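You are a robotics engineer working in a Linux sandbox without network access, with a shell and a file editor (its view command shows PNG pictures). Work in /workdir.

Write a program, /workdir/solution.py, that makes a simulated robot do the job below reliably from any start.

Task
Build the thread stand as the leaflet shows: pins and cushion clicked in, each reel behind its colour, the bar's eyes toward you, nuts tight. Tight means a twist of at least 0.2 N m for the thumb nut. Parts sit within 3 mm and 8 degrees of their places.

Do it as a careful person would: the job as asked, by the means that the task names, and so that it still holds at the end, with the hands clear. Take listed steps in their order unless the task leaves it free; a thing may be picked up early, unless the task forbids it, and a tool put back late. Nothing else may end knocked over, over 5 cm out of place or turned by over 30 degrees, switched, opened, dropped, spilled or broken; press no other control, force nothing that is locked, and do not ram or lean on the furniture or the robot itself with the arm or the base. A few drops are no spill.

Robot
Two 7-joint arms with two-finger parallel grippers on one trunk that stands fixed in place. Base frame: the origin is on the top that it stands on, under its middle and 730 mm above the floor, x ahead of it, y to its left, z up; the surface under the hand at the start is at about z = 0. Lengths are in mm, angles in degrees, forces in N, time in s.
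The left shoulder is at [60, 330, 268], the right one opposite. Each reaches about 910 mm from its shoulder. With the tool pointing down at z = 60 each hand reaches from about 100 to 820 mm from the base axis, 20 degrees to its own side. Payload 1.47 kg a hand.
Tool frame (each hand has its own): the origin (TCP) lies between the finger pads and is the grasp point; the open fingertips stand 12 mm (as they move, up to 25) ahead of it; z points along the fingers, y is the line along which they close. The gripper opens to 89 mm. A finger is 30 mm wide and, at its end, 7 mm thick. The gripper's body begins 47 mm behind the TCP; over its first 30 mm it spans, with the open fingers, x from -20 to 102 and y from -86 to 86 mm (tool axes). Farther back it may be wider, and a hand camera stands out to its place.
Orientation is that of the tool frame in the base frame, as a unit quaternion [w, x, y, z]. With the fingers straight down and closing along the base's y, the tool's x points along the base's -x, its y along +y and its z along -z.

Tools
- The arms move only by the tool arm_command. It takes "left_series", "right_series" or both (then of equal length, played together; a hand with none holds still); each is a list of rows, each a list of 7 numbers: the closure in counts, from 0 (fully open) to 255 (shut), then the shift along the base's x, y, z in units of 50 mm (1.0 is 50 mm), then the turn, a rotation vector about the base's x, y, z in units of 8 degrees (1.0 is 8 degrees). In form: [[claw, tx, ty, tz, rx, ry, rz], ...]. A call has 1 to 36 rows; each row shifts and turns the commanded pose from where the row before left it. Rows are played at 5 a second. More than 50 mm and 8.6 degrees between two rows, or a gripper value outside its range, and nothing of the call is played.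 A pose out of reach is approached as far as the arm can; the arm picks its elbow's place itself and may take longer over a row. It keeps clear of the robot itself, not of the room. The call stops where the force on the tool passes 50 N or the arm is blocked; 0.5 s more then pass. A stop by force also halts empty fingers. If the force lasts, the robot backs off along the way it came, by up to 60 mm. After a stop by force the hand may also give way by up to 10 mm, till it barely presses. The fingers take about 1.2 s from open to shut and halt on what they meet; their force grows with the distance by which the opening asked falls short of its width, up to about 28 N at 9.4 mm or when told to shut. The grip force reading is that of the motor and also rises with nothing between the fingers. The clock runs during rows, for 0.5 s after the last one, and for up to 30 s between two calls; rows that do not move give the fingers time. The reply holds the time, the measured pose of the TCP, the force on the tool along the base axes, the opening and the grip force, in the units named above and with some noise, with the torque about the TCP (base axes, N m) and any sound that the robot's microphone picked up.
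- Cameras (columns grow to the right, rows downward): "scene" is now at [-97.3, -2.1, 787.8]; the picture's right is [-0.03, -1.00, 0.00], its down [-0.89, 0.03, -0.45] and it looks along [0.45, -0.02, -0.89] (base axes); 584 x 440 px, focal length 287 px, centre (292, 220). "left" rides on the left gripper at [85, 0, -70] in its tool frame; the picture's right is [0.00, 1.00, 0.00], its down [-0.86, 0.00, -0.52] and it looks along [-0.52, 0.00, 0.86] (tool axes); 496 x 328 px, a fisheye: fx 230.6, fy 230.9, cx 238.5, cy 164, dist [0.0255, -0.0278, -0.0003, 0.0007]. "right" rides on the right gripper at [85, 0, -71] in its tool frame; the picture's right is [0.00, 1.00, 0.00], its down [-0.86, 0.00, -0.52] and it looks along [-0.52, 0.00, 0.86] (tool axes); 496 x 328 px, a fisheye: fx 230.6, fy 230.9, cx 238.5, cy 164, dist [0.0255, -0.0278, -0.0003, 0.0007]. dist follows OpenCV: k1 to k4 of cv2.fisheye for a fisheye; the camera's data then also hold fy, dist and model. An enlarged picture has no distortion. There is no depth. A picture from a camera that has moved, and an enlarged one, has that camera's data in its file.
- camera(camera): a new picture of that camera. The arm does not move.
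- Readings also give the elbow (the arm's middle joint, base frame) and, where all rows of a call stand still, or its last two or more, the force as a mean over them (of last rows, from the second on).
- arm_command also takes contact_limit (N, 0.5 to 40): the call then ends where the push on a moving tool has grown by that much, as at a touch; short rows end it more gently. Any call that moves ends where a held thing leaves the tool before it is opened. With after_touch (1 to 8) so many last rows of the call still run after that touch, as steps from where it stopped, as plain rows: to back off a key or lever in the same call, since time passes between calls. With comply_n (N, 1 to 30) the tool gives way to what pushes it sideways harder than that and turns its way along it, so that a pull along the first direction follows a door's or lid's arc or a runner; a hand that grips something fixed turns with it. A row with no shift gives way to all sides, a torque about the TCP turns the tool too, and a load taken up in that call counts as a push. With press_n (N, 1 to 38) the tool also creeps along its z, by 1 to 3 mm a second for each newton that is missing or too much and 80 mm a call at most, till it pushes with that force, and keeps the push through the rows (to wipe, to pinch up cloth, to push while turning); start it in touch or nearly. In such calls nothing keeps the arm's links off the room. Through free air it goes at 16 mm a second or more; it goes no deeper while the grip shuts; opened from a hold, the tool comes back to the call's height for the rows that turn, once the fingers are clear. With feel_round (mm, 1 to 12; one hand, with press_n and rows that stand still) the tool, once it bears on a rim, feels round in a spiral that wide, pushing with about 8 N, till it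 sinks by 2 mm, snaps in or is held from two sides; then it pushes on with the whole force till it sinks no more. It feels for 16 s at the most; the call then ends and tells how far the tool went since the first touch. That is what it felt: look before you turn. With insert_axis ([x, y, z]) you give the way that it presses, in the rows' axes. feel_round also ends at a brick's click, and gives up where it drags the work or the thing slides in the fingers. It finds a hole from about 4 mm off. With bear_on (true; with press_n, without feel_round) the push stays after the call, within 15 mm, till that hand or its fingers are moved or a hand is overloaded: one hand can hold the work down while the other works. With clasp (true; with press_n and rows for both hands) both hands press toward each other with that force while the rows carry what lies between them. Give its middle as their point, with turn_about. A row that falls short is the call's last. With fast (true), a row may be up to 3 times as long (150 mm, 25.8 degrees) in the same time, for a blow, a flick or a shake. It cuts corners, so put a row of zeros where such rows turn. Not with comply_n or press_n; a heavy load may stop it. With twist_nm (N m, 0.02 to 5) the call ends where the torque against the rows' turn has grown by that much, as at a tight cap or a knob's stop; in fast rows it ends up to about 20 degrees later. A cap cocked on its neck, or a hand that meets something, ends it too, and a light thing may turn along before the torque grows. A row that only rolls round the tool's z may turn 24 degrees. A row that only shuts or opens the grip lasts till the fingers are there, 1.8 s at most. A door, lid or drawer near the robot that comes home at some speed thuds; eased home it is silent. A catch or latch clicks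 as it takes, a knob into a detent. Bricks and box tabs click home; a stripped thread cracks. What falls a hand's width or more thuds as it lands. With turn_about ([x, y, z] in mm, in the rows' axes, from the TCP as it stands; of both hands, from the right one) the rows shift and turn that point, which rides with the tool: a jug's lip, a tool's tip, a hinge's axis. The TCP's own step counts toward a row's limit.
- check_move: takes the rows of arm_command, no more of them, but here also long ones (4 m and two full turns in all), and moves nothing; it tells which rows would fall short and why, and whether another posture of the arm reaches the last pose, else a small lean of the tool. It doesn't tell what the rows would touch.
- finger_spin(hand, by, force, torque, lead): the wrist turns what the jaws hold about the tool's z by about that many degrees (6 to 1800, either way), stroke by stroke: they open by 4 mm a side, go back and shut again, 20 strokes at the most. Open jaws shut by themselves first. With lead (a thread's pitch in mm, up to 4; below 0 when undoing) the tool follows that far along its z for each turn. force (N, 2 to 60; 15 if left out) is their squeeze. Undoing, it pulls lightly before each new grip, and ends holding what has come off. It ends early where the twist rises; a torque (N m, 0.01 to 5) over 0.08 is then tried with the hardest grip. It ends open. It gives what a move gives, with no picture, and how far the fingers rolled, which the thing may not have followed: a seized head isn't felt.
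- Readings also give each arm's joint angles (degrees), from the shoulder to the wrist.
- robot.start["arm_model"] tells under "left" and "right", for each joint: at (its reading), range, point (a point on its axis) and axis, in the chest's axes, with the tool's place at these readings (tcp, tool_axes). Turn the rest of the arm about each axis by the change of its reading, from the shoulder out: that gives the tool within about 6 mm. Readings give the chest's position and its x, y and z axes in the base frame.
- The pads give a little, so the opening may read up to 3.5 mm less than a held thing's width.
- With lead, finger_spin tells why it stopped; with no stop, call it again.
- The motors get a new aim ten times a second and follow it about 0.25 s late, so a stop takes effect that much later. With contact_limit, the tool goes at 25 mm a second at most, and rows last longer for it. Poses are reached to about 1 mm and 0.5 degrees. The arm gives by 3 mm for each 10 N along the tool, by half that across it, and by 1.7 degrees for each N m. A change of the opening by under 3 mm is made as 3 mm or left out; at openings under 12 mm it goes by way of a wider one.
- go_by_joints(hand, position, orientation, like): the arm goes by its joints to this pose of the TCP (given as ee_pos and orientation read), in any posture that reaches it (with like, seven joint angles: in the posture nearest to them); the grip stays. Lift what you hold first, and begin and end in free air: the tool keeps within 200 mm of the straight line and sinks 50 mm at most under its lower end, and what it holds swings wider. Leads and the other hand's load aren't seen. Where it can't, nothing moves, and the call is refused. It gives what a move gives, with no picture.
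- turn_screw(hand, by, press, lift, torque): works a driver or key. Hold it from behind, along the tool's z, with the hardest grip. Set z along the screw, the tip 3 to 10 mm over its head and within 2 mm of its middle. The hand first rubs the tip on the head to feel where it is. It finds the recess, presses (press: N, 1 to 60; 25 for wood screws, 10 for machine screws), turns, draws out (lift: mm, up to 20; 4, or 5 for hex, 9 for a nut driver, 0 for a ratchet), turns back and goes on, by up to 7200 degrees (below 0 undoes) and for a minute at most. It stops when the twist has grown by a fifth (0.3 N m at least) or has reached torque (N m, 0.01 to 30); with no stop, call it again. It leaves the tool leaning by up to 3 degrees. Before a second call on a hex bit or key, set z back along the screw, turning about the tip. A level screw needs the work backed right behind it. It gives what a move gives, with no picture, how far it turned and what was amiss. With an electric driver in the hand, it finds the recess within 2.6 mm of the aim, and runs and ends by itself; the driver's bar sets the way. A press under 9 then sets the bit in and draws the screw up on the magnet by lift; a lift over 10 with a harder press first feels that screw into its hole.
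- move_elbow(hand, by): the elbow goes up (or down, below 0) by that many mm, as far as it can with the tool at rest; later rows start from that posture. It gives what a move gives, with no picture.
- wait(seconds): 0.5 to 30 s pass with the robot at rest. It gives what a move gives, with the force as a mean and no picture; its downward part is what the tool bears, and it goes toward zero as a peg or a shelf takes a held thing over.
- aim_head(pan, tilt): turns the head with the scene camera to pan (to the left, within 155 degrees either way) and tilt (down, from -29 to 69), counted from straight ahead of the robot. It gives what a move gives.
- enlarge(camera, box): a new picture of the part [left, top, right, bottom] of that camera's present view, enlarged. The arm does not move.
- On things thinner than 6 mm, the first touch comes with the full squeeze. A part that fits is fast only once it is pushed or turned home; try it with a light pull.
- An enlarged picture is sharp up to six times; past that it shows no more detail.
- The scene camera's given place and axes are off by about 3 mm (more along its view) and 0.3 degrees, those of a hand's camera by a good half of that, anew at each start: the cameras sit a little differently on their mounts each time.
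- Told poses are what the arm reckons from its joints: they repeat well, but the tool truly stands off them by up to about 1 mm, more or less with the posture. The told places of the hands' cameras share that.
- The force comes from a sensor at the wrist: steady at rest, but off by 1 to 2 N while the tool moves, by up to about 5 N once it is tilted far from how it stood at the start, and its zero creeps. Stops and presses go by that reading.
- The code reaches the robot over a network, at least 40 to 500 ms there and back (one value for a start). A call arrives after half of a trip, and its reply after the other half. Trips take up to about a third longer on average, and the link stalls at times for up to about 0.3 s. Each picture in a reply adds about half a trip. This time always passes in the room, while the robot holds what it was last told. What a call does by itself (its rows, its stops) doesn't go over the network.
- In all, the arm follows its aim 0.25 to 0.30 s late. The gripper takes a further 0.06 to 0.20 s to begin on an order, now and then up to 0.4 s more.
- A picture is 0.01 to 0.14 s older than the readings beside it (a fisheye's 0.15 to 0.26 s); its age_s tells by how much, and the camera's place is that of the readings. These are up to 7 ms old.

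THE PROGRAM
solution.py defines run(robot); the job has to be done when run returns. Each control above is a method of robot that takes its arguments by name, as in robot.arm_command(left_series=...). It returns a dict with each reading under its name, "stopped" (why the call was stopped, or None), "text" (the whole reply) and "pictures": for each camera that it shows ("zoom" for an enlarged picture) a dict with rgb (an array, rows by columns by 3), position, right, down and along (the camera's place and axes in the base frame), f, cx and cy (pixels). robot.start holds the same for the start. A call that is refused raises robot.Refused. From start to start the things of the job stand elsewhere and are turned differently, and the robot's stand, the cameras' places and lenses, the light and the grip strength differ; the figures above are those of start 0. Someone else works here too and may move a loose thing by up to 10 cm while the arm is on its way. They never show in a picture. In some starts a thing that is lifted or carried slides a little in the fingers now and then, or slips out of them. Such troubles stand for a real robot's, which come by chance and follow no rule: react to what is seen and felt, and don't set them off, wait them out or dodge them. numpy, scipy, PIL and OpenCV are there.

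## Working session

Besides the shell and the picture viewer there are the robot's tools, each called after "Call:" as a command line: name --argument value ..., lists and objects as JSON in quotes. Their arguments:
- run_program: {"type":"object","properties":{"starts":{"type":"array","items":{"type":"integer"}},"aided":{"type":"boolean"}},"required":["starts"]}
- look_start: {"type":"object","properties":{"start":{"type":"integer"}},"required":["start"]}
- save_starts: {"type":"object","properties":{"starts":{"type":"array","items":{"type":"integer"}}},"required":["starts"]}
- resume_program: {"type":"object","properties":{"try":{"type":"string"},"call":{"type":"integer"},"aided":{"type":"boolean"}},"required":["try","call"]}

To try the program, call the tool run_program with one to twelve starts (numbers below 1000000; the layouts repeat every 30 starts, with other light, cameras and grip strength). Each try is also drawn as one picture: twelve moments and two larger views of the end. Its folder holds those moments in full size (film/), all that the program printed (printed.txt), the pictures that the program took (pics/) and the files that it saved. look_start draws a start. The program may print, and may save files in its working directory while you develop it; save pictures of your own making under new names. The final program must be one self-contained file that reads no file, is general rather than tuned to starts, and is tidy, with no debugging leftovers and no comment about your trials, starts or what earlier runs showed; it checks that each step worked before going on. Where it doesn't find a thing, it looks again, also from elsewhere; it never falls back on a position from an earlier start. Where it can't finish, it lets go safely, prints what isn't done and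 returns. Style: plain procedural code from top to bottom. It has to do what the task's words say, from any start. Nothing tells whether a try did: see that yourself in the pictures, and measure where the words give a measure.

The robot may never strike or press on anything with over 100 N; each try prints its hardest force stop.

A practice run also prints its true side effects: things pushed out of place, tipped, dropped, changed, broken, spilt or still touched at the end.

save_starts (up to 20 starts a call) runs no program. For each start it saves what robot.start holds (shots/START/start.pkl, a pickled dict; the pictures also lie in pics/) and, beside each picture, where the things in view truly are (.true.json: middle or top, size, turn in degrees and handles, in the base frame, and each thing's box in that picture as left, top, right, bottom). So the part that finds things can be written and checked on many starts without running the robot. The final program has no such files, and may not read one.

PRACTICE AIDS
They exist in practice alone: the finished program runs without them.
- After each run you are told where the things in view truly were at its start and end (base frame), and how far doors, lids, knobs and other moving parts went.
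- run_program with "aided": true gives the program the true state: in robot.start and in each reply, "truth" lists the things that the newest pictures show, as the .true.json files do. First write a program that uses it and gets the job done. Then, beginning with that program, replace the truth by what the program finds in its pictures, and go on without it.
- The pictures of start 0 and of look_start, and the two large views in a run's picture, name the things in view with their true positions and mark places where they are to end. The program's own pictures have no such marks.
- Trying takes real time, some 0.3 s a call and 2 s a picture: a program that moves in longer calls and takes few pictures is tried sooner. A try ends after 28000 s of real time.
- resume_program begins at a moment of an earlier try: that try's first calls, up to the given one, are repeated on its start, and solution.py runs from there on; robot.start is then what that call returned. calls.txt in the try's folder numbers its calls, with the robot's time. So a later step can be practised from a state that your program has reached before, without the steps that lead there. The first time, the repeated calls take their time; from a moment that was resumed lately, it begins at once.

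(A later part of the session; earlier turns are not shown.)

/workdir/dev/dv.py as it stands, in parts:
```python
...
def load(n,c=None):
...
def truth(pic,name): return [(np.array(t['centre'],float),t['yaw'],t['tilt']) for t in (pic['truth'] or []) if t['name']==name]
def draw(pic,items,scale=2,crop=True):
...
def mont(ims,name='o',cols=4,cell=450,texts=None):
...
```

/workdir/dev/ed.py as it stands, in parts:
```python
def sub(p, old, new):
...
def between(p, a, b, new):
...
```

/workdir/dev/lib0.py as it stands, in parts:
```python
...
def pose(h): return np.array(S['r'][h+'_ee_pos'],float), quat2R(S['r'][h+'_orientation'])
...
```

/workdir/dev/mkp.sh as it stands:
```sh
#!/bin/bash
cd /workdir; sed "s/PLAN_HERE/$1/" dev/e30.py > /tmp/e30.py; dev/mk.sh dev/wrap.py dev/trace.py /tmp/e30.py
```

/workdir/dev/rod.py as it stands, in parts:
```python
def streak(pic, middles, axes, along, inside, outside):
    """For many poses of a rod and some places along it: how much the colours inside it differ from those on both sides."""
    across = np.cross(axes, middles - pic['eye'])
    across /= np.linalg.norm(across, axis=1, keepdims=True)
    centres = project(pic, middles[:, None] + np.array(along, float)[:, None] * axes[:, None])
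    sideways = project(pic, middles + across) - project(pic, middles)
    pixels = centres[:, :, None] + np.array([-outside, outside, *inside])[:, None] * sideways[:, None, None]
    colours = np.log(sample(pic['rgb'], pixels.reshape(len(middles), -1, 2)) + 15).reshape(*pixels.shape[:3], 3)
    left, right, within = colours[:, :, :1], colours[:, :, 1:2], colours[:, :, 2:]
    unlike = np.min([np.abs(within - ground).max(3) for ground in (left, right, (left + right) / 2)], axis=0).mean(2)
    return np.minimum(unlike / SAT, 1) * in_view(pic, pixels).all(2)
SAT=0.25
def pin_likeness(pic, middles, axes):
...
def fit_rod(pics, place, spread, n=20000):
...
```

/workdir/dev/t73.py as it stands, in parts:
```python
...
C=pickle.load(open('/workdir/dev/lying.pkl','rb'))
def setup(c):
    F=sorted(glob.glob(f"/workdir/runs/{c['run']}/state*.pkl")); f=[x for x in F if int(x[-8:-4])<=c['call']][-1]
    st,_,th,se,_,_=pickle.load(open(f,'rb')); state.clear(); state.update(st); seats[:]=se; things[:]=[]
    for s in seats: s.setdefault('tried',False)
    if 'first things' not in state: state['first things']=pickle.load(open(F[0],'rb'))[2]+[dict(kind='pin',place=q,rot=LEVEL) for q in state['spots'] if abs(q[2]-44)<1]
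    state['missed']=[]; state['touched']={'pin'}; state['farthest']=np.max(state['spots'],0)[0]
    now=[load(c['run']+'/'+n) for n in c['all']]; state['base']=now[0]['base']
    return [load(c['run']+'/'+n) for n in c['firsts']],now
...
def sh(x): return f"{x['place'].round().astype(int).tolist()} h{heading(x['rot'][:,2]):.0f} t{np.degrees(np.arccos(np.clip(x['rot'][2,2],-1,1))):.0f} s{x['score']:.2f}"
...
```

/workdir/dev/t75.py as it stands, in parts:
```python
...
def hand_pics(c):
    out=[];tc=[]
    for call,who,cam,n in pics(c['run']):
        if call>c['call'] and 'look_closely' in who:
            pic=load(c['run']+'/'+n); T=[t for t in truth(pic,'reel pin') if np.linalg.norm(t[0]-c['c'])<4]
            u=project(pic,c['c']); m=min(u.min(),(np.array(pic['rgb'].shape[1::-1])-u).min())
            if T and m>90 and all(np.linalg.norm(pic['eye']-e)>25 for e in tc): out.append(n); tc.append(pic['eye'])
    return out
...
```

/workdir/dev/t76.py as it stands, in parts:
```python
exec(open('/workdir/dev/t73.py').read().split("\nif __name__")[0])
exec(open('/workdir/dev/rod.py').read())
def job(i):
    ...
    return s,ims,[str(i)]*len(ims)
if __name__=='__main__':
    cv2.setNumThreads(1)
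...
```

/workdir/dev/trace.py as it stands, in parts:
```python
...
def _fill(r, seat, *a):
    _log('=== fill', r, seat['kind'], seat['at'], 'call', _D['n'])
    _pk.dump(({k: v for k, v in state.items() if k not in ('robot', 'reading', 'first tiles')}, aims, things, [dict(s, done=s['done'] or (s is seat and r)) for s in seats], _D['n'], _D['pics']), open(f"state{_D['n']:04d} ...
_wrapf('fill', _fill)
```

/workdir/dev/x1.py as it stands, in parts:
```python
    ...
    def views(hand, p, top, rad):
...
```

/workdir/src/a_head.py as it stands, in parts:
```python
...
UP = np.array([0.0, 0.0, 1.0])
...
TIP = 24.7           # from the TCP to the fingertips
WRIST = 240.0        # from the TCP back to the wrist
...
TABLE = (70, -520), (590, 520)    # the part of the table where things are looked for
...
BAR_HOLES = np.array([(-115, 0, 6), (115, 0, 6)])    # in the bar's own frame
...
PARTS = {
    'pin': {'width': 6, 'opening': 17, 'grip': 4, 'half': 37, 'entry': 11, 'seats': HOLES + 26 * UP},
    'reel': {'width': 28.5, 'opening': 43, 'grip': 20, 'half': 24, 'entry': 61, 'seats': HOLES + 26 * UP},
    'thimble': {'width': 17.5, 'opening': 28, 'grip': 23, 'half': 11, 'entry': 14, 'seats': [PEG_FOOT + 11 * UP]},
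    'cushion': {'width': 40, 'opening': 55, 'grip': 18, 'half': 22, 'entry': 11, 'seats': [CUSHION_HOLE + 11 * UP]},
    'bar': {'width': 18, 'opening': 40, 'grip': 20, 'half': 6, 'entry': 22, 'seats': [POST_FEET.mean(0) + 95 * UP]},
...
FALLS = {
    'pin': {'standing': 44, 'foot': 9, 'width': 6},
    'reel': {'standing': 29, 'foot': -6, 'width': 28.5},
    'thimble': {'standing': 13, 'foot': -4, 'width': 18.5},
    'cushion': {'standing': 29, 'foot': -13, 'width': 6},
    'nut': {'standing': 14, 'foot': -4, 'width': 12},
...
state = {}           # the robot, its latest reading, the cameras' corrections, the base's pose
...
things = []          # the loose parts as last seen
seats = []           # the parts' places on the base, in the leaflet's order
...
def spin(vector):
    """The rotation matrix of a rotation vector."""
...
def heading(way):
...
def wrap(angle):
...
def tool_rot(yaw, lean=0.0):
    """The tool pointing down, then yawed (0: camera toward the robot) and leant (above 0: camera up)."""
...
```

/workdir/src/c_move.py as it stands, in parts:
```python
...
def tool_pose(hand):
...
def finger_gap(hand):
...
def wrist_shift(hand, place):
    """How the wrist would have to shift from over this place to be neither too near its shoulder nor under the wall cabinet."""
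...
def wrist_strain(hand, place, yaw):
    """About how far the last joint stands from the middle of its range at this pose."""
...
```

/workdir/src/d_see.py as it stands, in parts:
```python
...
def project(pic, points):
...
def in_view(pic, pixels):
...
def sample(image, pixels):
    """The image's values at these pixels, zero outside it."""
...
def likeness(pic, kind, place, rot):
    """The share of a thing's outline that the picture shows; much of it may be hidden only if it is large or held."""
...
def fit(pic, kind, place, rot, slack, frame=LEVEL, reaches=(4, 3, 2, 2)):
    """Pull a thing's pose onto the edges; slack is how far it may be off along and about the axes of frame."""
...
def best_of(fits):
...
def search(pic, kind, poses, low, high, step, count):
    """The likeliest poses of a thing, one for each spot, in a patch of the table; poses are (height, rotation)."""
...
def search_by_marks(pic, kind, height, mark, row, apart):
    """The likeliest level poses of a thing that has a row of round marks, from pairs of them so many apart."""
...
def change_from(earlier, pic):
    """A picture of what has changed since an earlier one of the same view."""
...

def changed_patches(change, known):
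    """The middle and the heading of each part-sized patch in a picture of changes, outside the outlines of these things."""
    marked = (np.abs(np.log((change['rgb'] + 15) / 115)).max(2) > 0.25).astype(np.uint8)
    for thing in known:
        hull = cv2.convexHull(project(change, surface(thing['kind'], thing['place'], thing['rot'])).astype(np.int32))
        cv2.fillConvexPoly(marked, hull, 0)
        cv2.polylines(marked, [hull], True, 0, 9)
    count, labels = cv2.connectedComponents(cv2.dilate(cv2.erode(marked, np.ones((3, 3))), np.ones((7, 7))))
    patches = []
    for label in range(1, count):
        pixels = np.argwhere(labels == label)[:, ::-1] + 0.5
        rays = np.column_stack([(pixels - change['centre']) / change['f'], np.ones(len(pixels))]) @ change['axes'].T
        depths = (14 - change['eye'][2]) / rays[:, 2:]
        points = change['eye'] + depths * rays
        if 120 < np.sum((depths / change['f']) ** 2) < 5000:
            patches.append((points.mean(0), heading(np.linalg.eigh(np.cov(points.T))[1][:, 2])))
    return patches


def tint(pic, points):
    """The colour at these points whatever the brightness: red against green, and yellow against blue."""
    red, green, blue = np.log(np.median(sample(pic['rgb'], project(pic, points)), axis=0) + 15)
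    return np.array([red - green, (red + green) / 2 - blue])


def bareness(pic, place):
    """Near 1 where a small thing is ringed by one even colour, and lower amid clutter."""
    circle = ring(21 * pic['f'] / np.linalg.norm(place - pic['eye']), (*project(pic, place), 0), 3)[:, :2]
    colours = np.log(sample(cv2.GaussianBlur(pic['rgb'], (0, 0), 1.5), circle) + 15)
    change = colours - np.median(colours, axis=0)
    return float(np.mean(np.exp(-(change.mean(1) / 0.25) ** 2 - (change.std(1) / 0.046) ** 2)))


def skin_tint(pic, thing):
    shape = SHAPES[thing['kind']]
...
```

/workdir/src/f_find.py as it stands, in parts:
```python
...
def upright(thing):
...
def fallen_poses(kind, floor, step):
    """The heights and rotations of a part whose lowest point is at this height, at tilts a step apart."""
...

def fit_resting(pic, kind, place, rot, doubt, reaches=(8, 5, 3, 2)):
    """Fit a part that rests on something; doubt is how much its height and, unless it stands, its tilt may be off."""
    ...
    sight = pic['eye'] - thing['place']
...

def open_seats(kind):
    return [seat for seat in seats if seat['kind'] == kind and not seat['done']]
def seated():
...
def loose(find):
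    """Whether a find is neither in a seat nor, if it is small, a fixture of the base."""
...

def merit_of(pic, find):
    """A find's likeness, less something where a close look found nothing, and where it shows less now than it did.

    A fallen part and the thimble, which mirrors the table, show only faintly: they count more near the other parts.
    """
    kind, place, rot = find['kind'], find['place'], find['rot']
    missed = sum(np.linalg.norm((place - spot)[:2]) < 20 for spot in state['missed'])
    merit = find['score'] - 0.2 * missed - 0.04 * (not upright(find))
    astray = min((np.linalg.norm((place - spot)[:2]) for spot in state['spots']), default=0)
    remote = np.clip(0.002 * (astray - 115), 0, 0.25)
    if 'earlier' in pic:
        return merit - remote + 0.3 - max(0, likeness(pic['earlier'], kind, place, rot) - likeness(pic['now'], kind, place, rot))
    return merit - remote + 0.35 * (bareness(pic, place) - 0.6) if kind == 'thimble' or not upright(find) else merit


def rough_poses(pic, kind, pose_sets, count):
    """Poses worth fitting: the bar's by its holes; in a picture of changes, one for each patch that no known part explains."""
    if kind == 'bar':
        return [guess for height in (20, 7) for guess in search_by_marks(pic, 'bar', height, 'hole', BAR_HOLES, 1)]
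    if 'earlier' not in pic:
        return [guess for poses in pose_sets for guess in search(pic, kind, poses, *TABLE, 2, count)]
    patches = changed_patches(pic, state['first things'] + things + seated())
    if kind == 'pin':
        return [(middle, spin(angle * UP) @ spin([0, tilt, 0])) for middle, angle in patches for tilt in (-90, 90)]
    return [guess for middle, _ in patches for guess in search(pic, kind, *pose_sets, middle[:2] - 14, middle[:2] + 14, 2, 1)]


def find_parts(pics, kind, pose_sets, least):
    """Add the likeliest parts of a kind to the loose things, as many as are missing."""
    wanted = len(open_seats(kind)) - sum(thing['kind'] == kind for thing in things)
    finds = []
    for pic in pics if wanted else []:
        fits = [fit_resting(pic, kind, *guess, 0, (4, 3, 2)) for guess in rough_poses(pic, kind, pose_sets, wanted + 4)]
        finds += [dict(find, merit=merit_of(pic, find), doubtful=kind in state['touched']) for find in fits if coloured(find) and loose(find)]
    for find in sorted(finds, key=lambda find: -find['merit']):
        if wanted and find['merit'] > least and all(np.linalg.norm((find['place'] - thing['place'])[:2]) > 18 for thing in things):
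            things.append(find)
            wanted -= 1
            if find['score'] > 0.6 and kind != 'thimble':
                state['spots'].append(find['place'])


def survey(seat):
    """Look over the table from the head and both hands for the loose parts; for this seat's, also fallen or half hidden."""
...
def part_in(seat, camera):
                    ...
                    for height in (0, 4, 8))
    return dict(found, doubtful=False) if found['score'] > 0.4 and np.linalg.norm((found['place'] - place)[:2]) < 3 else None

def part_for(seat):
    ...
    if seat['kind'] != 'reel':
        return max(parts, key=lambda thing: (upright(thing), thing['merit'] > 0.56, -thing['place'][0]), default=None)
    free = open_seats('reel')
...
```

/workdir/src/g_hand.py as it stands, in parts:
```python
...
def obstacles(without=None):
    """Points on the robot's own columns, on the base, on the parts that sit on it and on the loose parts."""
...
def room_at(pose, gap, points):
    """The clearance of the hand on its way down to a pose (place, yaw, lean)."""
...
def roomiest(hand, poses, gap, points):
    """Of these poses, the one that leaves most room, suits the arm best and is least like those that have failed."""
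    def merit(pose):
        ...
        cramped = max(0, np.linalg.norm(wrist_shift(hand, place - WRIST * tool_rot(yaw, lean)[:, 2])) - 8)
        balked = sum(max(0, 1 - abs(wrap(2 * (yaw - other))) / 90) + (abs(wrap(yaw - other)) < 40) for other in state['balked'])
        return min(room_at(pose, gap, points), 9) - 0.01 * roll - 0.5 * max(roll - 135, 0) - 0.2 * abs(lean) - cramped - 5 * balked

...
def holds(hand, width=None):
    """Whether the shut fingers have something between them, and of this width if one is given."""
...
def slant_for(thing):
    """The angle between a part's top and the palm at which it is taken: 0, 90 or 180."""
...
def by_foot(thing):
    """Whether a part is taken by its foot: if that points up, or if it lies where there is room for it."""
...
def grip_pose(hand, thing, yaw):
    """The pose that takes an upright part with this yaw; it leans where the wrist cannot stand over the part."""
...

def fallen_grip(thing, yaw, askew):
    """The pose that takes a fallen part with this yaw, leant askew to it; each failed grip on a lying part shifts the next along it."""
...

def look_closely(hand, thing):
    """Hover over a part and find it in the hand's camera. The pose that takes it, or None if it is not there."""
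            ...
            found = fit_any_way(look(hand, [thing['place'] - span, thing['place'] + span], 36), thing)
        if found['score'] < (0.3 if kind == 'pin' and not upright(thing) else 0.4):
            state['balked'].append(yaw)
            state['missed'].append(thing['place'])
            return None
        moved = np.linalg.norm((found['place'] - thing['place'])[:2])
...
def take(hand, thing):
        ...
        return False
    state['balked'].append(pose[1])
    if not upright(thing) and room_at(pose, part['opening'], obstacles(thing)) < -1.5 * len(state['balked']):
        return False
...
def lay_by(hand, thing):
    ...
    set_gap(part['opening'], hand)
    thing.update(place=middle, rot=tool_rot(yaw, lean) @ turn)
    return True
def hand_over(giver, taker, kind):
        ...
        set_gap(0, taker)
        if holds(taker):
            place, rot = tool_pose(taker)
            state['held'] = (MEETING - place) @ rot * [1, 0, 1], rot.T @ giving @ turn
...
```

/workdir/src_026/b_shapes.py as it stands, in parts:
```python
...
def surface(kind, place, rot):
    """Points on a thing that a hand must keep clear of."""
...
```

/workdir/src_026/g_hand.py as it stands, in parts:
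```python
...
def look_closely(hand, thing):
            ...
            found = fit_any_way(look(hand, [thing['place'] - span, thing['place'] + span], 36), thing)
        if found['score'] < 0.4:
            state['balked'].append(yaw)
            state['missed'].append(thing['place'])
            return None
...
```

View /workdir/pics/o.png

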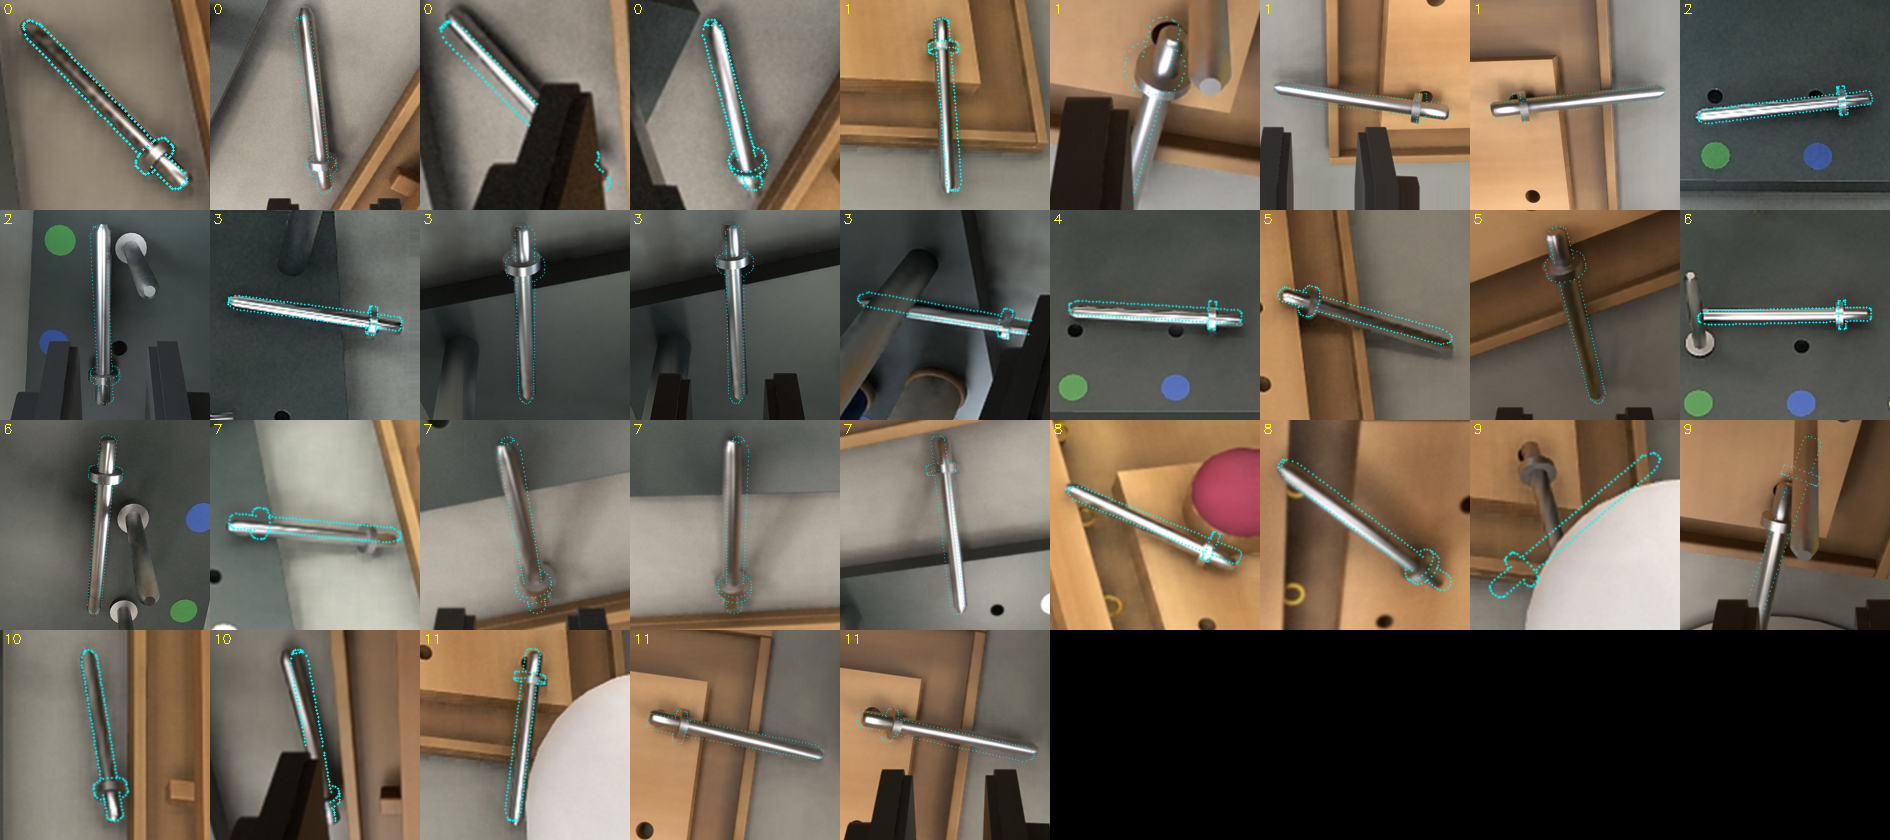

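```bash
cd /workdir; sed -i 's|return np.minimum(unlike / SAT, 1) \* in_view|return unlike ** 2 / (unlike ** 2 + SAT ** 2) * in_view|; s/^SAT=0.25/SAT=0.2/' dev/rod.py; python dev/t76.py | grep -E "err|scene" | cut -c1-100
cat > dev/t77.py <<'P'
exec(open('/workdir/dev/t73.py').read().split("\nif __name__")[0])
exec(open('/workdir/dev/rod.py').read())
def job(i):
    c=C[i]; A,B=setup(c); t=time.process_time(); F=[]; T=[x[0] for b in B for x in truth(b,'reel pin') if x[2]>25]
    for a,b in zip(A,B):
        d=change_from(a,b)
        for m,_ in changed_patches(d,state['first things']+seated()):
            f=fit_rod([d,b],m,[12,12,0],10000); ax=f['rot'][:,2][None]
            f['both']=[float(pin_likeness(p,f['place'][None],ax)[0].round(2)) for p in (d,b,a)]
            f['tint']=tint(b,f['place']+np.arange(-15,35,3)[:,None]*ax); f['pic']=b
            f['true']=min(np.linalg.norm((f['place']-q)[:2]) for q in T)<16
            F.append(f)
    F.sort(key=lambda f:-f['score'])
    return f"{i} n{len(F)} {time.process_time()-t:.0f}s "+''.join(f"\n     {'TRUE ' if f['true'] else 'false'} {sh(f)} {f['both']} {f['tint']}" for f in F[:6] if f['score']>0.4),[draw(f['pic'],[f]) for f in F if not f['true'] and f['score']>0.5][:3]
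if __name__=='__main__':
    cv2.setNumThreads(1)
    with Pool(2) as p: R=p.map(job,range(len(C)),1)
    for r in R: print(r[0])
    mont(sum([r[1] for r in R],[]),cols=9,cell=210)
P
time python dev/t77.py
```

```text
0 T [ 296. -207.    5.] t93 scene [292, -205, 14] h32 t94 s0.84 1.2s
      p101 [296, -207, 5] h32 t93 s0.80 err [ 0.34 -0.27 -0.16]
      p296 [299, -209, 0] h34 t90 s0.70 err [ 2.77 -1.81 -5.46]
      p313 [297, -207, 5] h33 t92 s0.81 err [ 0.53 -0.03  0.33]
1 T [ 272. -260.   19.] t107 scene [275, -261, 14] h178 t99 s0.98 1.2s
      p058 [273, -259, 22] h178 t99 s0.87 err [1.36 1.49 2.98]
      p082 [275, -260, 17] h179 t104 s0.92 err [ 3.02 -0.13 -1.71]
      p098 [274, -260, 19] h-179 t106 s0.92 err [2.2  0.44 0.26]
2 T [202. -54.  21.] t93 scene [205, -55, 14] h98 t82 s1.05 1.2s
      p084 [200, -54, 23] h96 t84 s1.01 err [-1.81  0.01  1.96]
3 T [ 253. -128.   19.] t90 scene [255, -131, 14] h77 t92 s1.02 1.2s
      p088 [252, -129, 21] h78 t91 s0.97 err [-0.75 -1.22  2.19]
      p151 [252, -129, 21] h79 t91 s0.97 err [-0.91 -1.32  1.73]
      p366 [252, -128, 20] h79 t90 s0.87 err [-0.64  0.32  1.47]
4 T [300.  32.  21.] t93 scene [305, 32, 14] h91 t85 s1.04 1.2s
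5 T [ 368. -256.   15.] t104 scene [372, -258, 14] h-96 t107 s0.86 1.2s
      p195 [370, -257, 17] h-98 t107 s0.84 err [ 1.74 -1.01  1.82]
6 T [308.  32.  21.] t93 scene [313, 30, 14] h99 t78 s1.02 1.1s
      p232 [309, 31, 23] h91 t98 s0.97 err [ 0.73 -1.08  1.55]
7 T [ 253. -196.   14.] t71 scene [255, -196, 14] h83 t75 s0.70 1.2s
      p087 [253, -195, 17] h85 t73 s0.72 err [0.48 1.34 3.34]
      p088 [254, -195, 17] h86 t71 s0.74 err [0.62 1.35 2.96]
      p104 [254, -197, 15] h86 t71 s0.72 err [ 1.01 -1.21  0.8 ]
8 T [ 365. -301.   27.] t86 scene [374, -307, 14] h54 t88 s0.97 1.2s
      p616 [364, -300, 28] h55 t84 s0.92 err [-0.93  0.7   0.59]
9 T [ 172. -310.   35.] t66 scene [191, -335, 14] h-56 t108 s0.70 1.4s
      p061 [190, -333, 27] h-57 t118 s0.75 err [ 17.74 -23.03  -8.13]
10 T [ 260. -174.    5.] t93 scene [257, -172, 14] h7 t98 s0.75 1.6s
      p693 [260, -175, 5] h4 t93 s0.76 err [-0.16 -1.07  0.29]
11 T [ 170. -307.   17.] t108 scene [173, -308, 14] h172 t99 s0.93 1.5s
      p102 [171, -309, 16] h178 t109 s0.93 err [ 1.13 -1.54 -1.44]
      p118 [172, -308, 16] h177 t108 s0.92 err [ 1.68 -1.44 -1.43]
0 n7 7s 
     TRUE  [292, -205, 14] h32 t94 s0.84 [0.8500000238418579, 0.8299999833106995, -0.029999999329447746] [0.08 0.13]
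     false [480, -535, 14] h-79 t103 s0.69 [0.8299999833106995, 0.5400000214576721, 0.44999998807907104] [0.12 0.17]
     false [328, -182, 14] h-157 t72 s0.42 [0.3700000047683716, 0.4699999988079071, 0.12999999523162842] [0.08 0.15]
     false [585, 473, 14] h-150 t73 s0.42 [0.5299999713897705, 0.30000001192092896, 0.3100000023841858] [0.44 0.55]
     false [563, -446, 14] h115 t74 s0.41 [0.6800000071525574, 0.12999999523162842, 0.029999999329447746] [0.07 0.14]
     false [563, -446, 14] h115 t74 s0.41 [0.6800000071525574, 0.12999999523162842, 0.03999999910593033] [0.07 0.14]
1 n2 2s 
     TRUE  [274, -261, 14] h179 t103 s0.99 [0.9900000095367432, 0.9900000095367432, 0.11999999731779099] [0.01 0.03]
     TRUE  [275, -261, 14] h178 t97 s0.98 [0.9700000286102295, 0.9900000095367432, 0.11999999731779099] [0.01 0.01]
2 n2 2s 
     TRUE  [205, -55, 14] h98 t82 s1.05 [1.0399999618530273, 1.0499999523162842, 0.07000000029802322] [-0.01 -0.  ]
     TRUE  [204, -63, 14] h103 t65 s0.92 [1.0199999809265137, 1.0099999904632568, 0.009999999776482582] [-0. -0.]
3 n6 6s 
     TRUE  [205, -55, 14] h90 t103 s1.05 [1.0399999618530273, 1.0499999523162842, 0.07999999821186066] [-0.01  0.  ]
     TRUE  [255, -131, 14] h78 t92 s1.03 [1.0299999713897705, 1.0299999713897705, 0.009999999776482582] [-0.02 -0.01]
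     TRUE  [255, -131, 14] h76 t95 s1.02 [1.0199999809265137, 1.0099999904632568, 0.019999999552965164] [-0. -0.]
     TRUE  [206, -62, 14] h106 t64 s0.93 [1.0299999713897705, 1.0399999618530273, 0.14000000059604645] [-0.02 -0.  ]
     false [526, -513, 14] h-5 t99 s0.70 [0.7300000190734863, 0.6700000166893005, 0.3700000047683716] [-0.04 -0.06]
     false [219, -332, 14] h-46 t104 s0.52 [0.6899999976158142, 0.3499999940395355, 0.6100000143051147] [0.23 0.42]
4 n3 3s 
     TRUE  [305, 31, 14] h96 t76 s1.04 [1.0399999618530273, 1.0499999523162842, 0.0] [0.01 0.02]
     false [520, -509, 14] h173 t76 s0.73 [0.8299999833106995, 0.6399999856948853, 0.6000000238418579] [0.11 0.15]
     false [305, 56, 14] h-99 t75 s0.48 [0.47999998927116394, 0.47999998927116394, 0.0] [0.01 0.01]
5 n14 14s 
     TRUE  [305, 31, 14] h94 t81 s1.05 [1.0399999618530273, 1.0499999523162842, 0.0] [0.   0.02]
     TRUE  [372, -258, 14] h-97 t106 s0.86 [0.8700000047683716, 0.8500000238418579, 0.10000000149011612] [0.13 0.37]
     false [295, -250, 14] h-2 t97 s0.72 [0.800000011920929, 0.6399999856948853, 0.6499999761581421] [0.33 0.71]
     false [481, -534, 14] h-77 t106 s0.68 [0.8600000143051147, 0.5, 0.36000001430511475] [0.09 0.14]
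     false [481, -535, 14] h-79 t103 s0.68 [0.8299999833106995, 0.5299999713897705, 0.38999998569488525] [0.08 0.14]
     false [258, -119, 14] h99 t77 s0.66 [0.5699999928474426, 0.7400000095367432, 0.6299999952316284] [0.26 0.48]
6 n16 16s 
     TRUE  [313, 30, 14] h99 t78 s1.02 [1.0199999809265137, 1.0199999809265137, 0.0] [0.01 0.01]
     TRUE  [372, -258, 14] h-97 t106 s0.86 [0.8799999952316284, 0.8500000238418579, 0.10000000149011612] [0.13 0.36]
     false [496, 489, 14] h-140 t94 s0.79 [0.8399999737739563, 0.7400000095367432, 0.4099999964237213] [0.06 0.11]
     false [506, 512, 14] h174 t96 s0.72 [0.7300000190734863, 0.7099999785423279, 0.5299999713897705] [0.03 0.01]
     false [295, -250, 14] h-3 t99 s0.70 [0.800000011920929, 0.6000000238418579, 0.6600000262260437] [0.33 0.71]
     false [522, -510, 14] h9 t84 s0.69 [0.7799999713897705, 0.5899999737739563, 0.4099999964237213] [0.07 0.1 ]
7 n6 6s 
     TRUE  [255, -196, 14] h83 t74 s0.70 [0.7099999785423279, 0.699999988079071, -0.019999999552965164] [0.   0.02]
     TRUE  [255, -196, 14] h83 t74 s0.70 [0.7099999785423279, 0.699999988079071, -0.009999999776482582] [0.   0.02]
     false [484, -533, 14] h-79 t102 s0.55 [0.5799999833106995, 0.5199999809265137, 0.46000000834465027] [0.04 0.12]
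     false [259, -173, 14] h-86 t107 s0.50 [0.5, 0.5, 0.0] [0.   0.01]
     false [248, -233, 14] h5 t76 s0.41 [0.019999999552965164, 0.8100000023841858, 0.7799999713897705] [0.24 0.5 ]
8 n7 7s 
     TRUE  [375, -306, 14] h58 t82 s1.00 [1.0099999904632568, 0.9800000190734863, 0.10000000149011612] [0.   0.01]
     TRUE  [374, -307, 14] h54 t87 s0.97 [0.9800000190734863, 0.9599999785423279, 0.09000000357627869] [0. 0.]
     TRUE  [368, -310, 14] h41 t107 s0.89 [0.8799999952316284, 0.8899999856948853, 0.10000000149011612] [0.04 0.1 ]
     TRUE  [256, -196, 14] h83 t74 s0.69 [0.699999988079071, 0.6700000166893005, -0.019999999552965164] [-0.    0.02]
     false [260, -173, 14] h-87 t107 s0.50 [0.5, 0.5, 0.0] [0.01 0.09]
     false [244, -232, 14] h-0 t93 s0.41 [0.019999999552965164, 0.7900000214576721, 0.7799999713897705] [0.18 0.35]
9 n4 4s 
     false [550, 507, 14] h3 t93 s0.76 [0.6299999952316284, 0.8899999856948853, 0.7300000190734863] [0.35 0.27]
     false [529, -515, 14] h168 t72 s0.72 [0.8399999737739563, 0.6299999952316284, 0.5799999833106995] [0.07 0.07]
     false [194, -338, 14] h-58 t107 s0.69 [0.8899999856948853, 0.49000000953674316, 0.09000000357627869] [0.21 0.42]
     false [191, -335, 14] h-56 t108 s0.69 [0.8899999856948853, 0.5099999904632568, 0.17000000178813934] [0.27 0.47]
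10 n17 21s 
     TRUE  [257, -172, 14] h7 t98 s0.75 [0.8100000023841858, 0.6899999976158142, -0.0] [0.06 0.11]
     false [160, -252, 14] h86 t104 s0.67 [0.699999988079071, 0.6399999856948853, 0.41999998688697815] [0.25 0.43]
     false [160, -252, 14] h86 t104 s0.67 [0.699999988079071, 0.6299999952316284, 0.4399999976158142] [0.24 0.43]
     false [159, -216, 14] h97 t74 s0.67 [0.699999988079071, 0.6299999952316284, 0.4699999988079071] [0.24 0.44]
     false [159, -216, 14] h97 t74 s0.66 [0.6899999976158142, 0.6399999856948853, 0.4399999976158142] [0.23 0.44]
     false [160, -279, 14] h-87 t107 s0.64 [0.6499999761581421, 0.6299999952316284, 0.5] [0.19 0.34]
11 n14 17s 
     TRUE  [173, -308, 14] h172 t100 s0.93 [0.9399999976158142, 0.9100000262260437, 0.18000000715255737] [0.04 0.04]
     TRUE  [173, -308, 14] h172 t100 s0.92 [0.949999988079071, 0.8999999761581421, 0.17000000178813934] [0.03 0.04]
     false [537, -515, 14] h173 t79 s0.76 [0.8799999952316284, 0.6399999856948853, 0.33000001311302185] [0.08 0.13]
     TRUE  [257, -172, 14] h7 t98 s0.74 [0.8100000023841858, 0.6800000071525574, -0.0] [0.07 0.11]
     false [160, -216, 14] h99 t74 s0.68 [0.7300000190734863, 0.6299999952316284, 0.5400000214576721] [0.2 0.4]
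     false [449, -310, 14] h-96 t88 s0.60 [0.6200000047683716, 0.5799999833106995, 0.4099999964237213] [0.25 0.5 ]
real	0m55.376s
user	1m43.587s
sys	0m2.151s
```

```bash
cd /workdir; cat > /tmp/e.py <<'P'
exec(open('dev/ed.py').read())
between('src/d_see.py','def changed_patches(','def tint(','''def changed_patches(change, known):
    """The middle of each part-sized patch in a picture of changes, outside the outlines of these things."""
    marked = (np.abs(np.log((change['rgb'] + 15) / 115)).max(2) > 0.25).astype(np.uint8)
    for thing in known:
        hull = cv2.convexHull(project(change, surface(thing['kind'], thing['place'], thing['rot'])).astype(np.int32))
        cv2.fillConvexPoly(marked, hull, 0)
        cv2.polylines(marked, [hull], True, 0, 9)
    boxes, middles = cv2.connectedComponentsWithStats(cv2.dilate(cv2.erode(marked, np.ones((3, 3))), np.ones((7, 7))))[2:]
    rays = np.column_stack([(middles + 0.5 - change['centre']) / change['f'], np.ones(len(middles))]) @ change['axes'].T
    depths = (14 - change['eye'][2]) / rays[:, 2]
    areas = boxes[:, cv2.CC_STAT_AREA] * (depths / change['f']) ** 2
    return (change['eye'] + depths[:, None] * rays)[(areas > 120) & (areas < 5000)]


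def streak(pic, middles, axes, along, inside, outside):
    """For many poses of a rod and some places along it: how much the colours inside it differ from those on both sides, 0 to 1."""
    across = np.cross(axes, middles - pic['eye'])
    sideways = project(pic, middles + across / np.linalg.norm(across, axis=1, keepdims=True)) - project(pic, middles)
    centres = project(pic, middles[:, None] + np.outer(along, np.ones(3)) * axes[:, None])
    pixels = centres[:, :, None] + np.array([-outside, outside, *inside])[:, None] * sideways[:, None, None]
    colours = np.log(sample(pic['rgb'], pixels.reshape(len(middles), -1, 2)) + 15).reshape(*pixels.shape[:3], 3)
    left, right, within = np.split(colours, [1, 2], axis=2)
    contrast = np.min([np.abs(within - ground).max(3) for ground in (left, right, (left + right) / 2)], axis=0).mean(2)
    return contrast ** 2 / (contrast ** 2 + 0.04) * in_view(pic, pixels).all(2)


def pin_likeness(pic, middles, axes):
    """A lying pin mirrors the room and has no clear outline: it shows as a streak of its length with a collar near one end."""
    shaft = streak(pic, middles, axes, [-35, -31, *range(-17, 36, 6), 35, -44, -40, 40, 44], (-1.7, 0, 1.7), 4.5)
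    collar = streak(pic, middles, axes, [-24.5, 24.5], (-4.6, 4.6), 7.5)
    return shaft[:, :-4].mean(1) - 0.4 * shaft[:, -4:].mean(1) + 0.12 * (collar[:, 0] - collar[:, 1])


''')
between('src/f_find.py','def fit_resting(','def open_seats(','''def seen_in(pic, thing):
    sight = pic['eye'] - thing['place']
    return dict(thing, tint=skin_tint(pic, thing), sight=sight / np.linalg.norm(sight))


def fit_resting(pic, kind, place, rot, doubt, reaches=(8, 5, 3, 2)):
    """Fit a part that rests on something; doubt is how much its height and, unless it stands, its tilt may be off."""
    free = kind == 'bar' or abs(rot[2, 2]) < 0.999
    return seen_in(pic, fit(pic, kind, place, rot, [3, 3, doubt, doubt * free, doubt * free, 5 * free], reaches=reaches))


def fit_near(pic, thing):
    """The best fit of a part in a close picture, about as it was last seen; the bar and a fallen part also end for end."""
    kind, place = thing['kind'], thing['place']
    turns = (-2, 0, 2) if kind == 'bar' else (0,) if upright(thing) else (-14, -7, 0, 7, 14)
    poses = [(place[2], spin(turn * UP) @ thing['rot']) for turn in turns]
    guesses = search(pic, kind, poses, place[:2] - 20, place[:2] + 20, 1, 3) + [(place, thing['rot'])]
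    if len(turns) > 1:
        guesses += [(place, spin(180 * UP) @ rot) for place, rot in guesses]
    return best_of(fit_resting(pic, kind, *guess, 3) for guess in guesses)


def fit_lying_pin(views, place, spread):
    """The pose of a lying pin that suits all these pictures best, from guesses strewn ever more closely round the best ones."""
    random, poses = np.random.default_rng(0), np.array([[*place, 0, 0]])
    for scale in ([*spread, 360, 16], *np.outer([1, 0.7, 0.5, 0.3, 0.2, 0.1], [3, 3, spread[2] / 3, 4, 6])):
        poses = np.repeat(poses, 15000 if len(poses) == 1 else 60, axis=0)
        poses = poses + scale * random.normal(size=poses.shape) + np.outer(random.random(len(poses)) < 0.1, [0, 0, 0, 180, 0])
        rots = Rotation.from_euler('ZY', poses[:, 3:] + [0, 90], degrees=True).as_matrix()
        sunk = np.maximum(3 + PARTS['pin']['half'] * np.abs(rots[:, 2, 2]) - poses[:, 2], 0)
        scores = np.array([pin_likeness(pic, poses[:, :3], rots[:, :, 2]) for pic in views])
        best = np.argsort(0.01 * sunk - scores.mean(0))[:60]
        poses = poses[best]
    return seen_in(views[-1], {'kind': 'pin', 'place': poses[0, :3], 'rot': rots[best[0]], 'score': scores[-1, best[0]]})


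def fit_any_way(pic, thing):
    """The best fit of a part in a close picture; unless it plainly stands as it seemed to, it may rest in any way."""
    kind, place = thing['kind'], thing['place']
    if kind == 'pin' and not upright(thing):
        thing['views'].append(pic)
        return fit_lying_pin(thing['views'][:1] + thing['views'][1:][-2:], place, [6, 6, 9 * (len(thing['views']) > 1)])
    found = fit_near(pic, thing)
    if kind in ('pin', 'bar') or found['score'] > (0.6 if upright(thing) and not thing['doubtful'] else 0.8):
        return found
    others = [fit_resting(pic, kind, *guess, 3) for floor in (0, 6, 13, 19)
              for guess in search(pic, kind, fallen_poses(kind, floor, 15), place[:2] - 22, place[:2] + 22, 1.5, 3)]
    return best_of([found] + [other for other in others if other['score'] > 0.45])


''')
between('src/f_find.py','def merit_of(','def survey(','''def merit_of(pic, find):
    """A find's likeness, less something where a close look found nothing, and less what showed of it before the change.

    A fallen part and the thimble, which mirrors the table, show only faintly: they count more near the other parts.
    """
    kind, place, rot = find['kind'], find['place'], find['rot']
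    missed = sum(np.linalg.norm((place - spot)[:2]) < 20 for spot in state['missed'])
    merit = find['score'] - 0.2 * missed - 0.04 * (not upright(find))
    astray = min((np.linalg.norm((place - spot)[:2]) for spot in state['spots']), default=0)
    remote = np.clip(0.002 * (astray - 115), 0, 0.25)
    if 'earlier' in pic and kind == 'pin':
        before, now = (pin_likeness(pic[when], place[None], rot[None, :, 2])[0] for when in ('earlier', 'now'))
        return merit - remote - find['score'] + now - before
    if 'earlier' in pic:
        return merit - remote + 0.3 - max(0, likeness(pic['earlier'], kind, place, rot))
    return merit - remote + 0.35 * (bareness(pic, place) - 0.6) if kind == 'thimble' or not upright(find) else merit


def fits_in(pic, kind, pose_sets, count):
    """The likeliest fits of a kind: the bar's by its holes; in a picture of changes, one for each patch that no known part explains."""
    if kind == 'bar':
        guesses = [guess for height in (20, 7) for guess in search_by_marks(pic, 'bar', height, 'hole', BAR_HOLES, 1)]
    elif 'earlier' not in pic:
        guesses = [guess for poses in pose_sets for guess in search(pic, kind, poses, *TABLE, 2, count)]
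    else:
        patches = changed_patches(pic, state['first things'] + things + seated())
        if kind == 'pin':
            return [fit_lying_pin([pic], middle, [12, 12, 0]) for middle in patches]
        guesses = [guess for middle in patches for guess in search(pic, kind, *pose_sets, middle[:2] - 14, middle[:2] + 14, 2, 1)]
    return filter(coloured, (fit_resting(pic, kind, *guess, 0, (4, 3, 2)) for guess in guesses))


def find_parts(pics, kind, pose_sets, least):
    """Add the likeliest parts of a kind to the loose things, as many as are missing."""
    wanted = len(open_seats(kind)) - sum(thing['kind'] == kind for thing in things)
    finds = [dict(find, merit=merit_of(pic, find), doubtful=kind in state['touched'], views=[pic])
             for pic in pics if wanted for find in fits_in(pic, kind, pose_sets, wanted + 4) if loose(find)]
    for find in sorted(finds, key=lambda find: -find['merit']):
        if wanted and find['merit'] > least and all(np.linalg.norm((find['place'] - thing['place'])[:2]) > 18 for thing in things):
            things.append(find)
            wanted -= 1
            if find['score'] > 0.6 and kind != 'thimble' and upright(find):
                state['spots'].append(find['place'])


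''')
sub('src/f_find.py',"""    \"\"\"The loose part that belongs in a seat: a reel by its colour, else the nearest that stands and was seen clearly.\"\"\"""","""    \"\"\"The loose part that belongs in a seat: a reel by its colour, else the nearest that was seen clearly.

    A fallen part may be in the way, so it is tried first.
    \"\"\"""")
sub('src/f_find.py',"key=lambda thing: (upright(thing), thing['merit'] > 0.56, -thing['place'][0])","key=lambda thing: (thing['merit'] > 0.56, upright(thing) == bool(state['balked']), -thing['place'][0])")
# grips
sub('src/g_hand.py',"""        balked = sum(max(0, 1 - abs(wrap(2 * (yaw - other))) / 90) + (abs(wrap(yaw - other)) < 40) for other in state['balked'])
""","""        balked = sum(max(0, 1 - abs(wrap(2 * (yaw - other))) / 90) + (abs(wrap(yaw - other)) < 40) + max(0, 1 - np.linalg.norm(place - at) / 20)
                     for at, other in state['balked'])
""")
between('src/g_hand.py','def fallen_grip(','def look_closely(','''def fallen_grips(thing, yaw):
    """The poses that take a fallen part with this yaw; one that lies may be taken anywhere along it, and askew."""
    kind, axis, slant = thing['kind'], thing['rot'][:, 2], slant_for(thing)
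    toward = tool_rot(yaw)[:, 0] @ axis
    square = float(np.clip(np.copysign(slant, toward) - np.degrees(np.arctan2(toward, axis[2])), -20, 20))
    if slant != 90:
        choices = [(FALLS[kind]['foot'] if slant else PARTS[kind]['grip'] - TIP, 0)]
    elif by_foot(thing):
        choices = [(FALLS[kind]['foot'] - 15, 0)]
    else:
        choices = [(share * PARTS[kind]['half'], askew) for share in (0, 0.2, -0.15, 0.4, 0.6, 0.8) for askew in (0, -15, 15, -30, 30)]
    return [(thing['place'] + along * axis - tool_rot(yaw, square + askew) @ [-0.3 * askew, 0, TIP - 7 * (slant == 90)], yaw, square + askew)
            for along, askew in choices if -24 < square + askew < 36]


def round_about(thing):
    """The obstacles round a part, without what a fallen one may rest on."""
    points = obstacles(thing)
    return points if upright(thing) else points[points[:, 2] > thing['place'][2] - 2]


def best_grip(hand, thing):
    """The roomiest grip with no neighbour before the camera; for the bar, one that suits the wrist at both ends of the way."""
    kind, axis = thing['kind'], thing['rot'][:, 2]
    if kind == 'bar':
        ends = (thing['place'], heading(thing['rot'][:, 0])), (state['base'][0], heading(state['base'][1][:, 0]))
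        flip = min((0, 180), key=lambda flip: max(wrist_strain(hand, place, yaw + flip) for place, yaw in ends))
        return grip_pose(hand, thing, ends[0][1] + flip)
    ways = [thing['place'] - other['place'] for other in things if other is not thing]
    yaws = [yaw for yaw in range(0, 360, 6) if all(abs(wrap(yaw - heading(way))) > 9 for way in ways if np.linalg.norm(way) < 60)]
    if upright(thing):
        poses = [grip_pose(hand, thing, yaw) for yaw in yaws]
    else:
        poses = [pose for yaw in (yaws if axis[2] < -0.999 else (heading(axis), heading(-axis))) for pose in fallen_grips(thing, yaw)]
    return roomiest(hand, poses, PARTS[kind]['opening'], round_about(thing))


''')
sub('src/g_hand.py',"""        if found['score'] < (0.3 if kind == 'pin' and not upright(thing) else 0.4):
            state['balked'].append(yaw)
""","""        if found['score'] < 0.4:
            state['balked'].append((place, yaw))
""")
sub('src/g_hand.py',"state['balked'].append(pose[1])","state['balked'].append(pose[:2])")
sub('src/g_hand.py',"room_at(pose, part['opening'], obstacles(thing))","room_at(pose, part['opening'], round_about(thing))")
sub('src/g_hand.py',"""        state['balked'].append(yaw)
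        return False
    return holds(hand)""","""        state['balked'].append((place, yaw))
        return False
    return holds(hand)""")
sub('src/g_hand.py',"thing.update(place=middle, rot=tool_rot(yaw, lean) @ turn)","thing.update(place=middle, rot=tool_rot(yaw, lean) @ turn, views=[])")
sub('src/g_hand.py',"""        if holds(taker):
            place, rot = tool_pose(taker)""","""        if holds(taker) and finger_gap(taker) < part['width'] + 2.5:
            place, rot = tool_pose(taker)""")
sub('src/f_find.py',"return dict(found, doubtful=False) if","return dict(found, doubtful=False) if")
sub('dev/trace.py',"if k not in ('robot', 'reading', 'first tiles')}, aims, things,","if k not in ('robot', 'reading', 'first tiles', 'first things')} | {'first things': [dict(t, views=[]) for t in state['first things']]}, aims, [dict(t, views=[]) for t in things],")
P
python /tmp/e.py; dev/mk.sh
cat > dev/t78.py <<'P'
exec(open('/workdir/dev/t73.py').read().split("\nif __name__")[0])
def job(i):
    c=C[i]; A,B=setup(c); t=time.process_time(); state['balked']=[]
    T=[x[0] for b in B for x in truth(b,'reel pin') if x[2]>25]
    for s in seats[:6]: s['done0']=s['done']
    find_parts(list(map(change_from,A,B)),'pin',[[]],0.2)
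    s=f"{i} T {c['c']} t{c['tilt']} {time.process_time()-t:.0f}s "+'; '.join(f"{'TRUE ' if min(np.linalg.norm((f['place']-q)[:2]) for q in T)<16 else 'false'} {f['place'].round()} m{f['merit']:.2f}" for f in things[:4])
    th=min(things,key=lambda f:np.linalg.norm((f['place']-c['c'])[:2]),default=None)
    things[:]=[th]
    for n in c['hand'][:3] if th else []:
        h=load(c['run']+'/'+n); g=fit_any_way(h,th); th.update(place=g['place'],rot=g['rot'])
        p=best_grip('right',th)
        s+=f"\n      {n} {sh(g)} err {g['place']-c['c']} grip {p[0].round()} y{p[1]:.0f} l{p[2]:.0f} room {room_at(p,17,round_about(th)):.1f} shift {wrist_shift('right',p[0]-WRIST*tool_rot(*p[1:])[:,2]).round()} strain {wrist_strain('right',p[0],p[1]):.0f}"
        lay=dict(th,views=[],place=c['c']+[3,3,0]); g=fit_any_way(h,lay); s+=f"   alone {sh(g)}"
    return s
if __name__=='__main__':
    cv2.setNumThreads(1)
    with Pool(2) as p:
        for r in p.imap(job,range(len(C))): print(r,flush=True)
P
time python dev/t78.py
```

```text
1400 solution.py
0 T [ 296. -207.    5.] t93 6s TRUE  [ 292. -205.   14.] m0.81; false [ 312. -191.   14.] m0.78
      p101 [296, -207, 5] h33 t91 s0.76 err [ 0.13 -0.14  0.45] grip [ 321. -191.   23.] y-147 l-1 room -20.3 shift [0. 0.] strain 13   alone [299, -209, 5] h33 t87 s0.90
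      p296 [299, -209, 0] h34 t90 s0.70 err [ 2.8  -1.91 -5.17] grip [ 323. -192.   17.] y-146 l-0 room -19.5 shift [0. 0.] strain 14   alone [300, -214, 5] h-133 t93 s0.71
      p313 [299, -208, 1] h35 t90 s0.74 err [ 2.76 -1.19 -4.  ] grip [ 323. -191.   19.] y-145 l-0 room -19.3 shift [0. 0.] strain 15   alone [297, -207, 5] h32 t88 s0.83
1 T [ 272. -260.   19.] t107 2s TRUE  [ 275. -261.   14.] m0.84
      p058 [273, -259, 22] h178 t98 s0.77 err [1.49 1.47 2.94] grip [ 277. -259.   41.] y178 l-7 room 89.6 shift [0. 0.] strain 13   alone [283, -259, 19] h-175 t118 s0.88
      p082 [274, -259, 22] h178 t100 s0.85 err [1.74 1.24 3.04] grip [ 276. -259.   41.] y178 l-5 room 89.8 shift [0. 0.] strain 12   alone [278, -259, 19] h166 t88 s0.89
      p098 [274, -260, 19] h-179 t107 s0.87 err [ 2.4   0.42 -0.1 ] grip [ 275. -260.   40.] y-179 l-13 room 95.0 shift [0. 0.] strain 9   alone [276, -259, 19] h-176 t94 s0.89
2 T [202. -54.  21.] t93 2s TRUE  [205. -62.  14.] m0.82
      p084 [200, -53, 21] h93 t95 s1.02 err [-1.57  0.96 -0.36] grip [199. -22.  36.] y-87 l-5 room 15.5 shift [0. 0.] strain 35   alone [200, -53, 21] h93 t94 s1.03
3 T [ 253. -128.   19.] t90 5s TRUE  [ 255. -131.   14.] m0.98; TRUE  [206. -62.  14.] m0.81
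      p088 [252, -130, 21] h77 t93 s0.93 err [-0.69 -1.5   1.74] grip [ 259. -100.   38.] y-103 l-18 room -0.0 shift [0. 0.] strain 36   alone [253, -127, 19] h78 t91 s0.95
      p151 [252, -129, 21] h79 t91 s0.93 err [-0.86 -1.33  2.  ] grip [ 258. -100.   39.] y-101 l-16 room -0.5 shift [0. 0.] strain 37   alone [252, -129, 19] h78 t93 s0.93
      p366 [252, -129, 21] h79 t90 s0.68 err [-0.81 -1.13  1.69] grip [ 258. -100.   39.] y-101 l-15 room -0.5 shift [0. 0.] strain 37   alone [248, -133, 19] h-79 t64 s1.00
4 T [300.  32.  21.] t93 2s TRUE  [305.  32.  14.] m0.87; false [305.  54.  14.] m0.76
5 T [ 368. -256.   15.] t104 11s TRUE  [305.  32.  14.] m0.88; false [305.  54.  14.] m0.76; TRUE  [ 372. -258.   14.] m0.70
      p195 [370, -257, 17] h-98 t107 s0.82 err [ 1.54 -1.09  2.13] grip [ 370. -257.   36.] y-98 l2 room 90.1 shift [0. 0.] strain 77   alone [368, -259, 15] h-96 t105 s0.86
6 T [308.  32.  21.] t93 13s TRUE  [313.  30.  14.] m0.86; false [311.  53.  14.] m0.78
      p232 [309, 31, 22] h91 t98 s0.96 err [ 0.81 -0.83  1.37] grip [309.  28.  41.] y91 l8 room 4.1 shift [0. 0.] strain 136   alone [309, 32, 21] h91 t96 s0.97
7 T [ 253. -196.   14.] t71 5s false [ 258. -177.   14.] m0.75; TRUE  [ 255. -196.   14.] m0.67
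      p087 [254, -195, 17] h85 t73 s0.76 err [0.56 1.08 3.07] grip [ 255. -179.   41.] y85 l-2 room -0.1 shift [0. 0.] strain 124   alone [255, -196, 14] h88 t74 s0.83
      p088 [255, -196, 15] h88 t73 s0.83 err [1.99 0.39 0.96] grip [ 256. -172.   41.] y-92 l2 room -1.1 shift [0. 0.] strain 57   alone [254, -196, 14] h89 t74 s0.85
      p104 [254, -196, 16] h87 t70 s0.77 err [0.93 0.24 1.75] grip [ 255. -181.   40.] y-93 l5 room -0.6 shift [0. 0.] strain 57   alone [254, -196, 14] h86 t80 s0.84
8 T [ 365. -301.   27.] t86 6s TRUE  [ 369. -310.   14.] m0.92; false [ 259. -175.   14.] m0.81; TRUE  [ 256. -196.   14.] m0.64
      p616 [362, -303, 27] h55 t86 s0.93 err [-2.62 -1.99  0.46] grip [ 379. -280.   47.] y-125 l4 room 55.4 shift [0. 0.] strain 54   alone [362, -303, 27] h55 t86 s0.94
9 T [ 172. -310.   35.] t66 3s 
10 T [ 260. -174.    5.] t93 13s TRUE  [ 257. -172.   14.] m0.65; false [ 185. -287.   14.] m0.24
      p693 [261, -178, 5] h9 t91 s0.76 err [ 0.73 -3.63  0.3 ] grip [ 290. -173.   22.] y-171 l-1 room -3.6 shift [0. 0.] strain 17   alone [260, -179, 5] h7 t89 s0.82
11 T [ 170. -307.   17.] t108 11s TRUE  [ 172. -309.   14.] m0.63; TRUE  [ 257. -172.   14.] m0.63
      p102 [172, -309, 14] h177 t108 s0.92 err [ 2.09 -2.15 -2.67] grip [ 172. -309.   35.] y177 l-12 room 6.3 shift [67.  7.] strain 6   alone [175, -309, 17] h174 t68 s0.96
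      p118 [172, -309, 16] h177 t108 s0.89 err [ 1.82 -1.66 -1.48] grip [ 172. -309.   36.] y177 l-12 room 6.2 shift [70.  8.] strain 5   alone [175, -309, 17] h179 t67 s0.92
real	1m8.233s
user	2m6.586s
sys	0m3.418s
```

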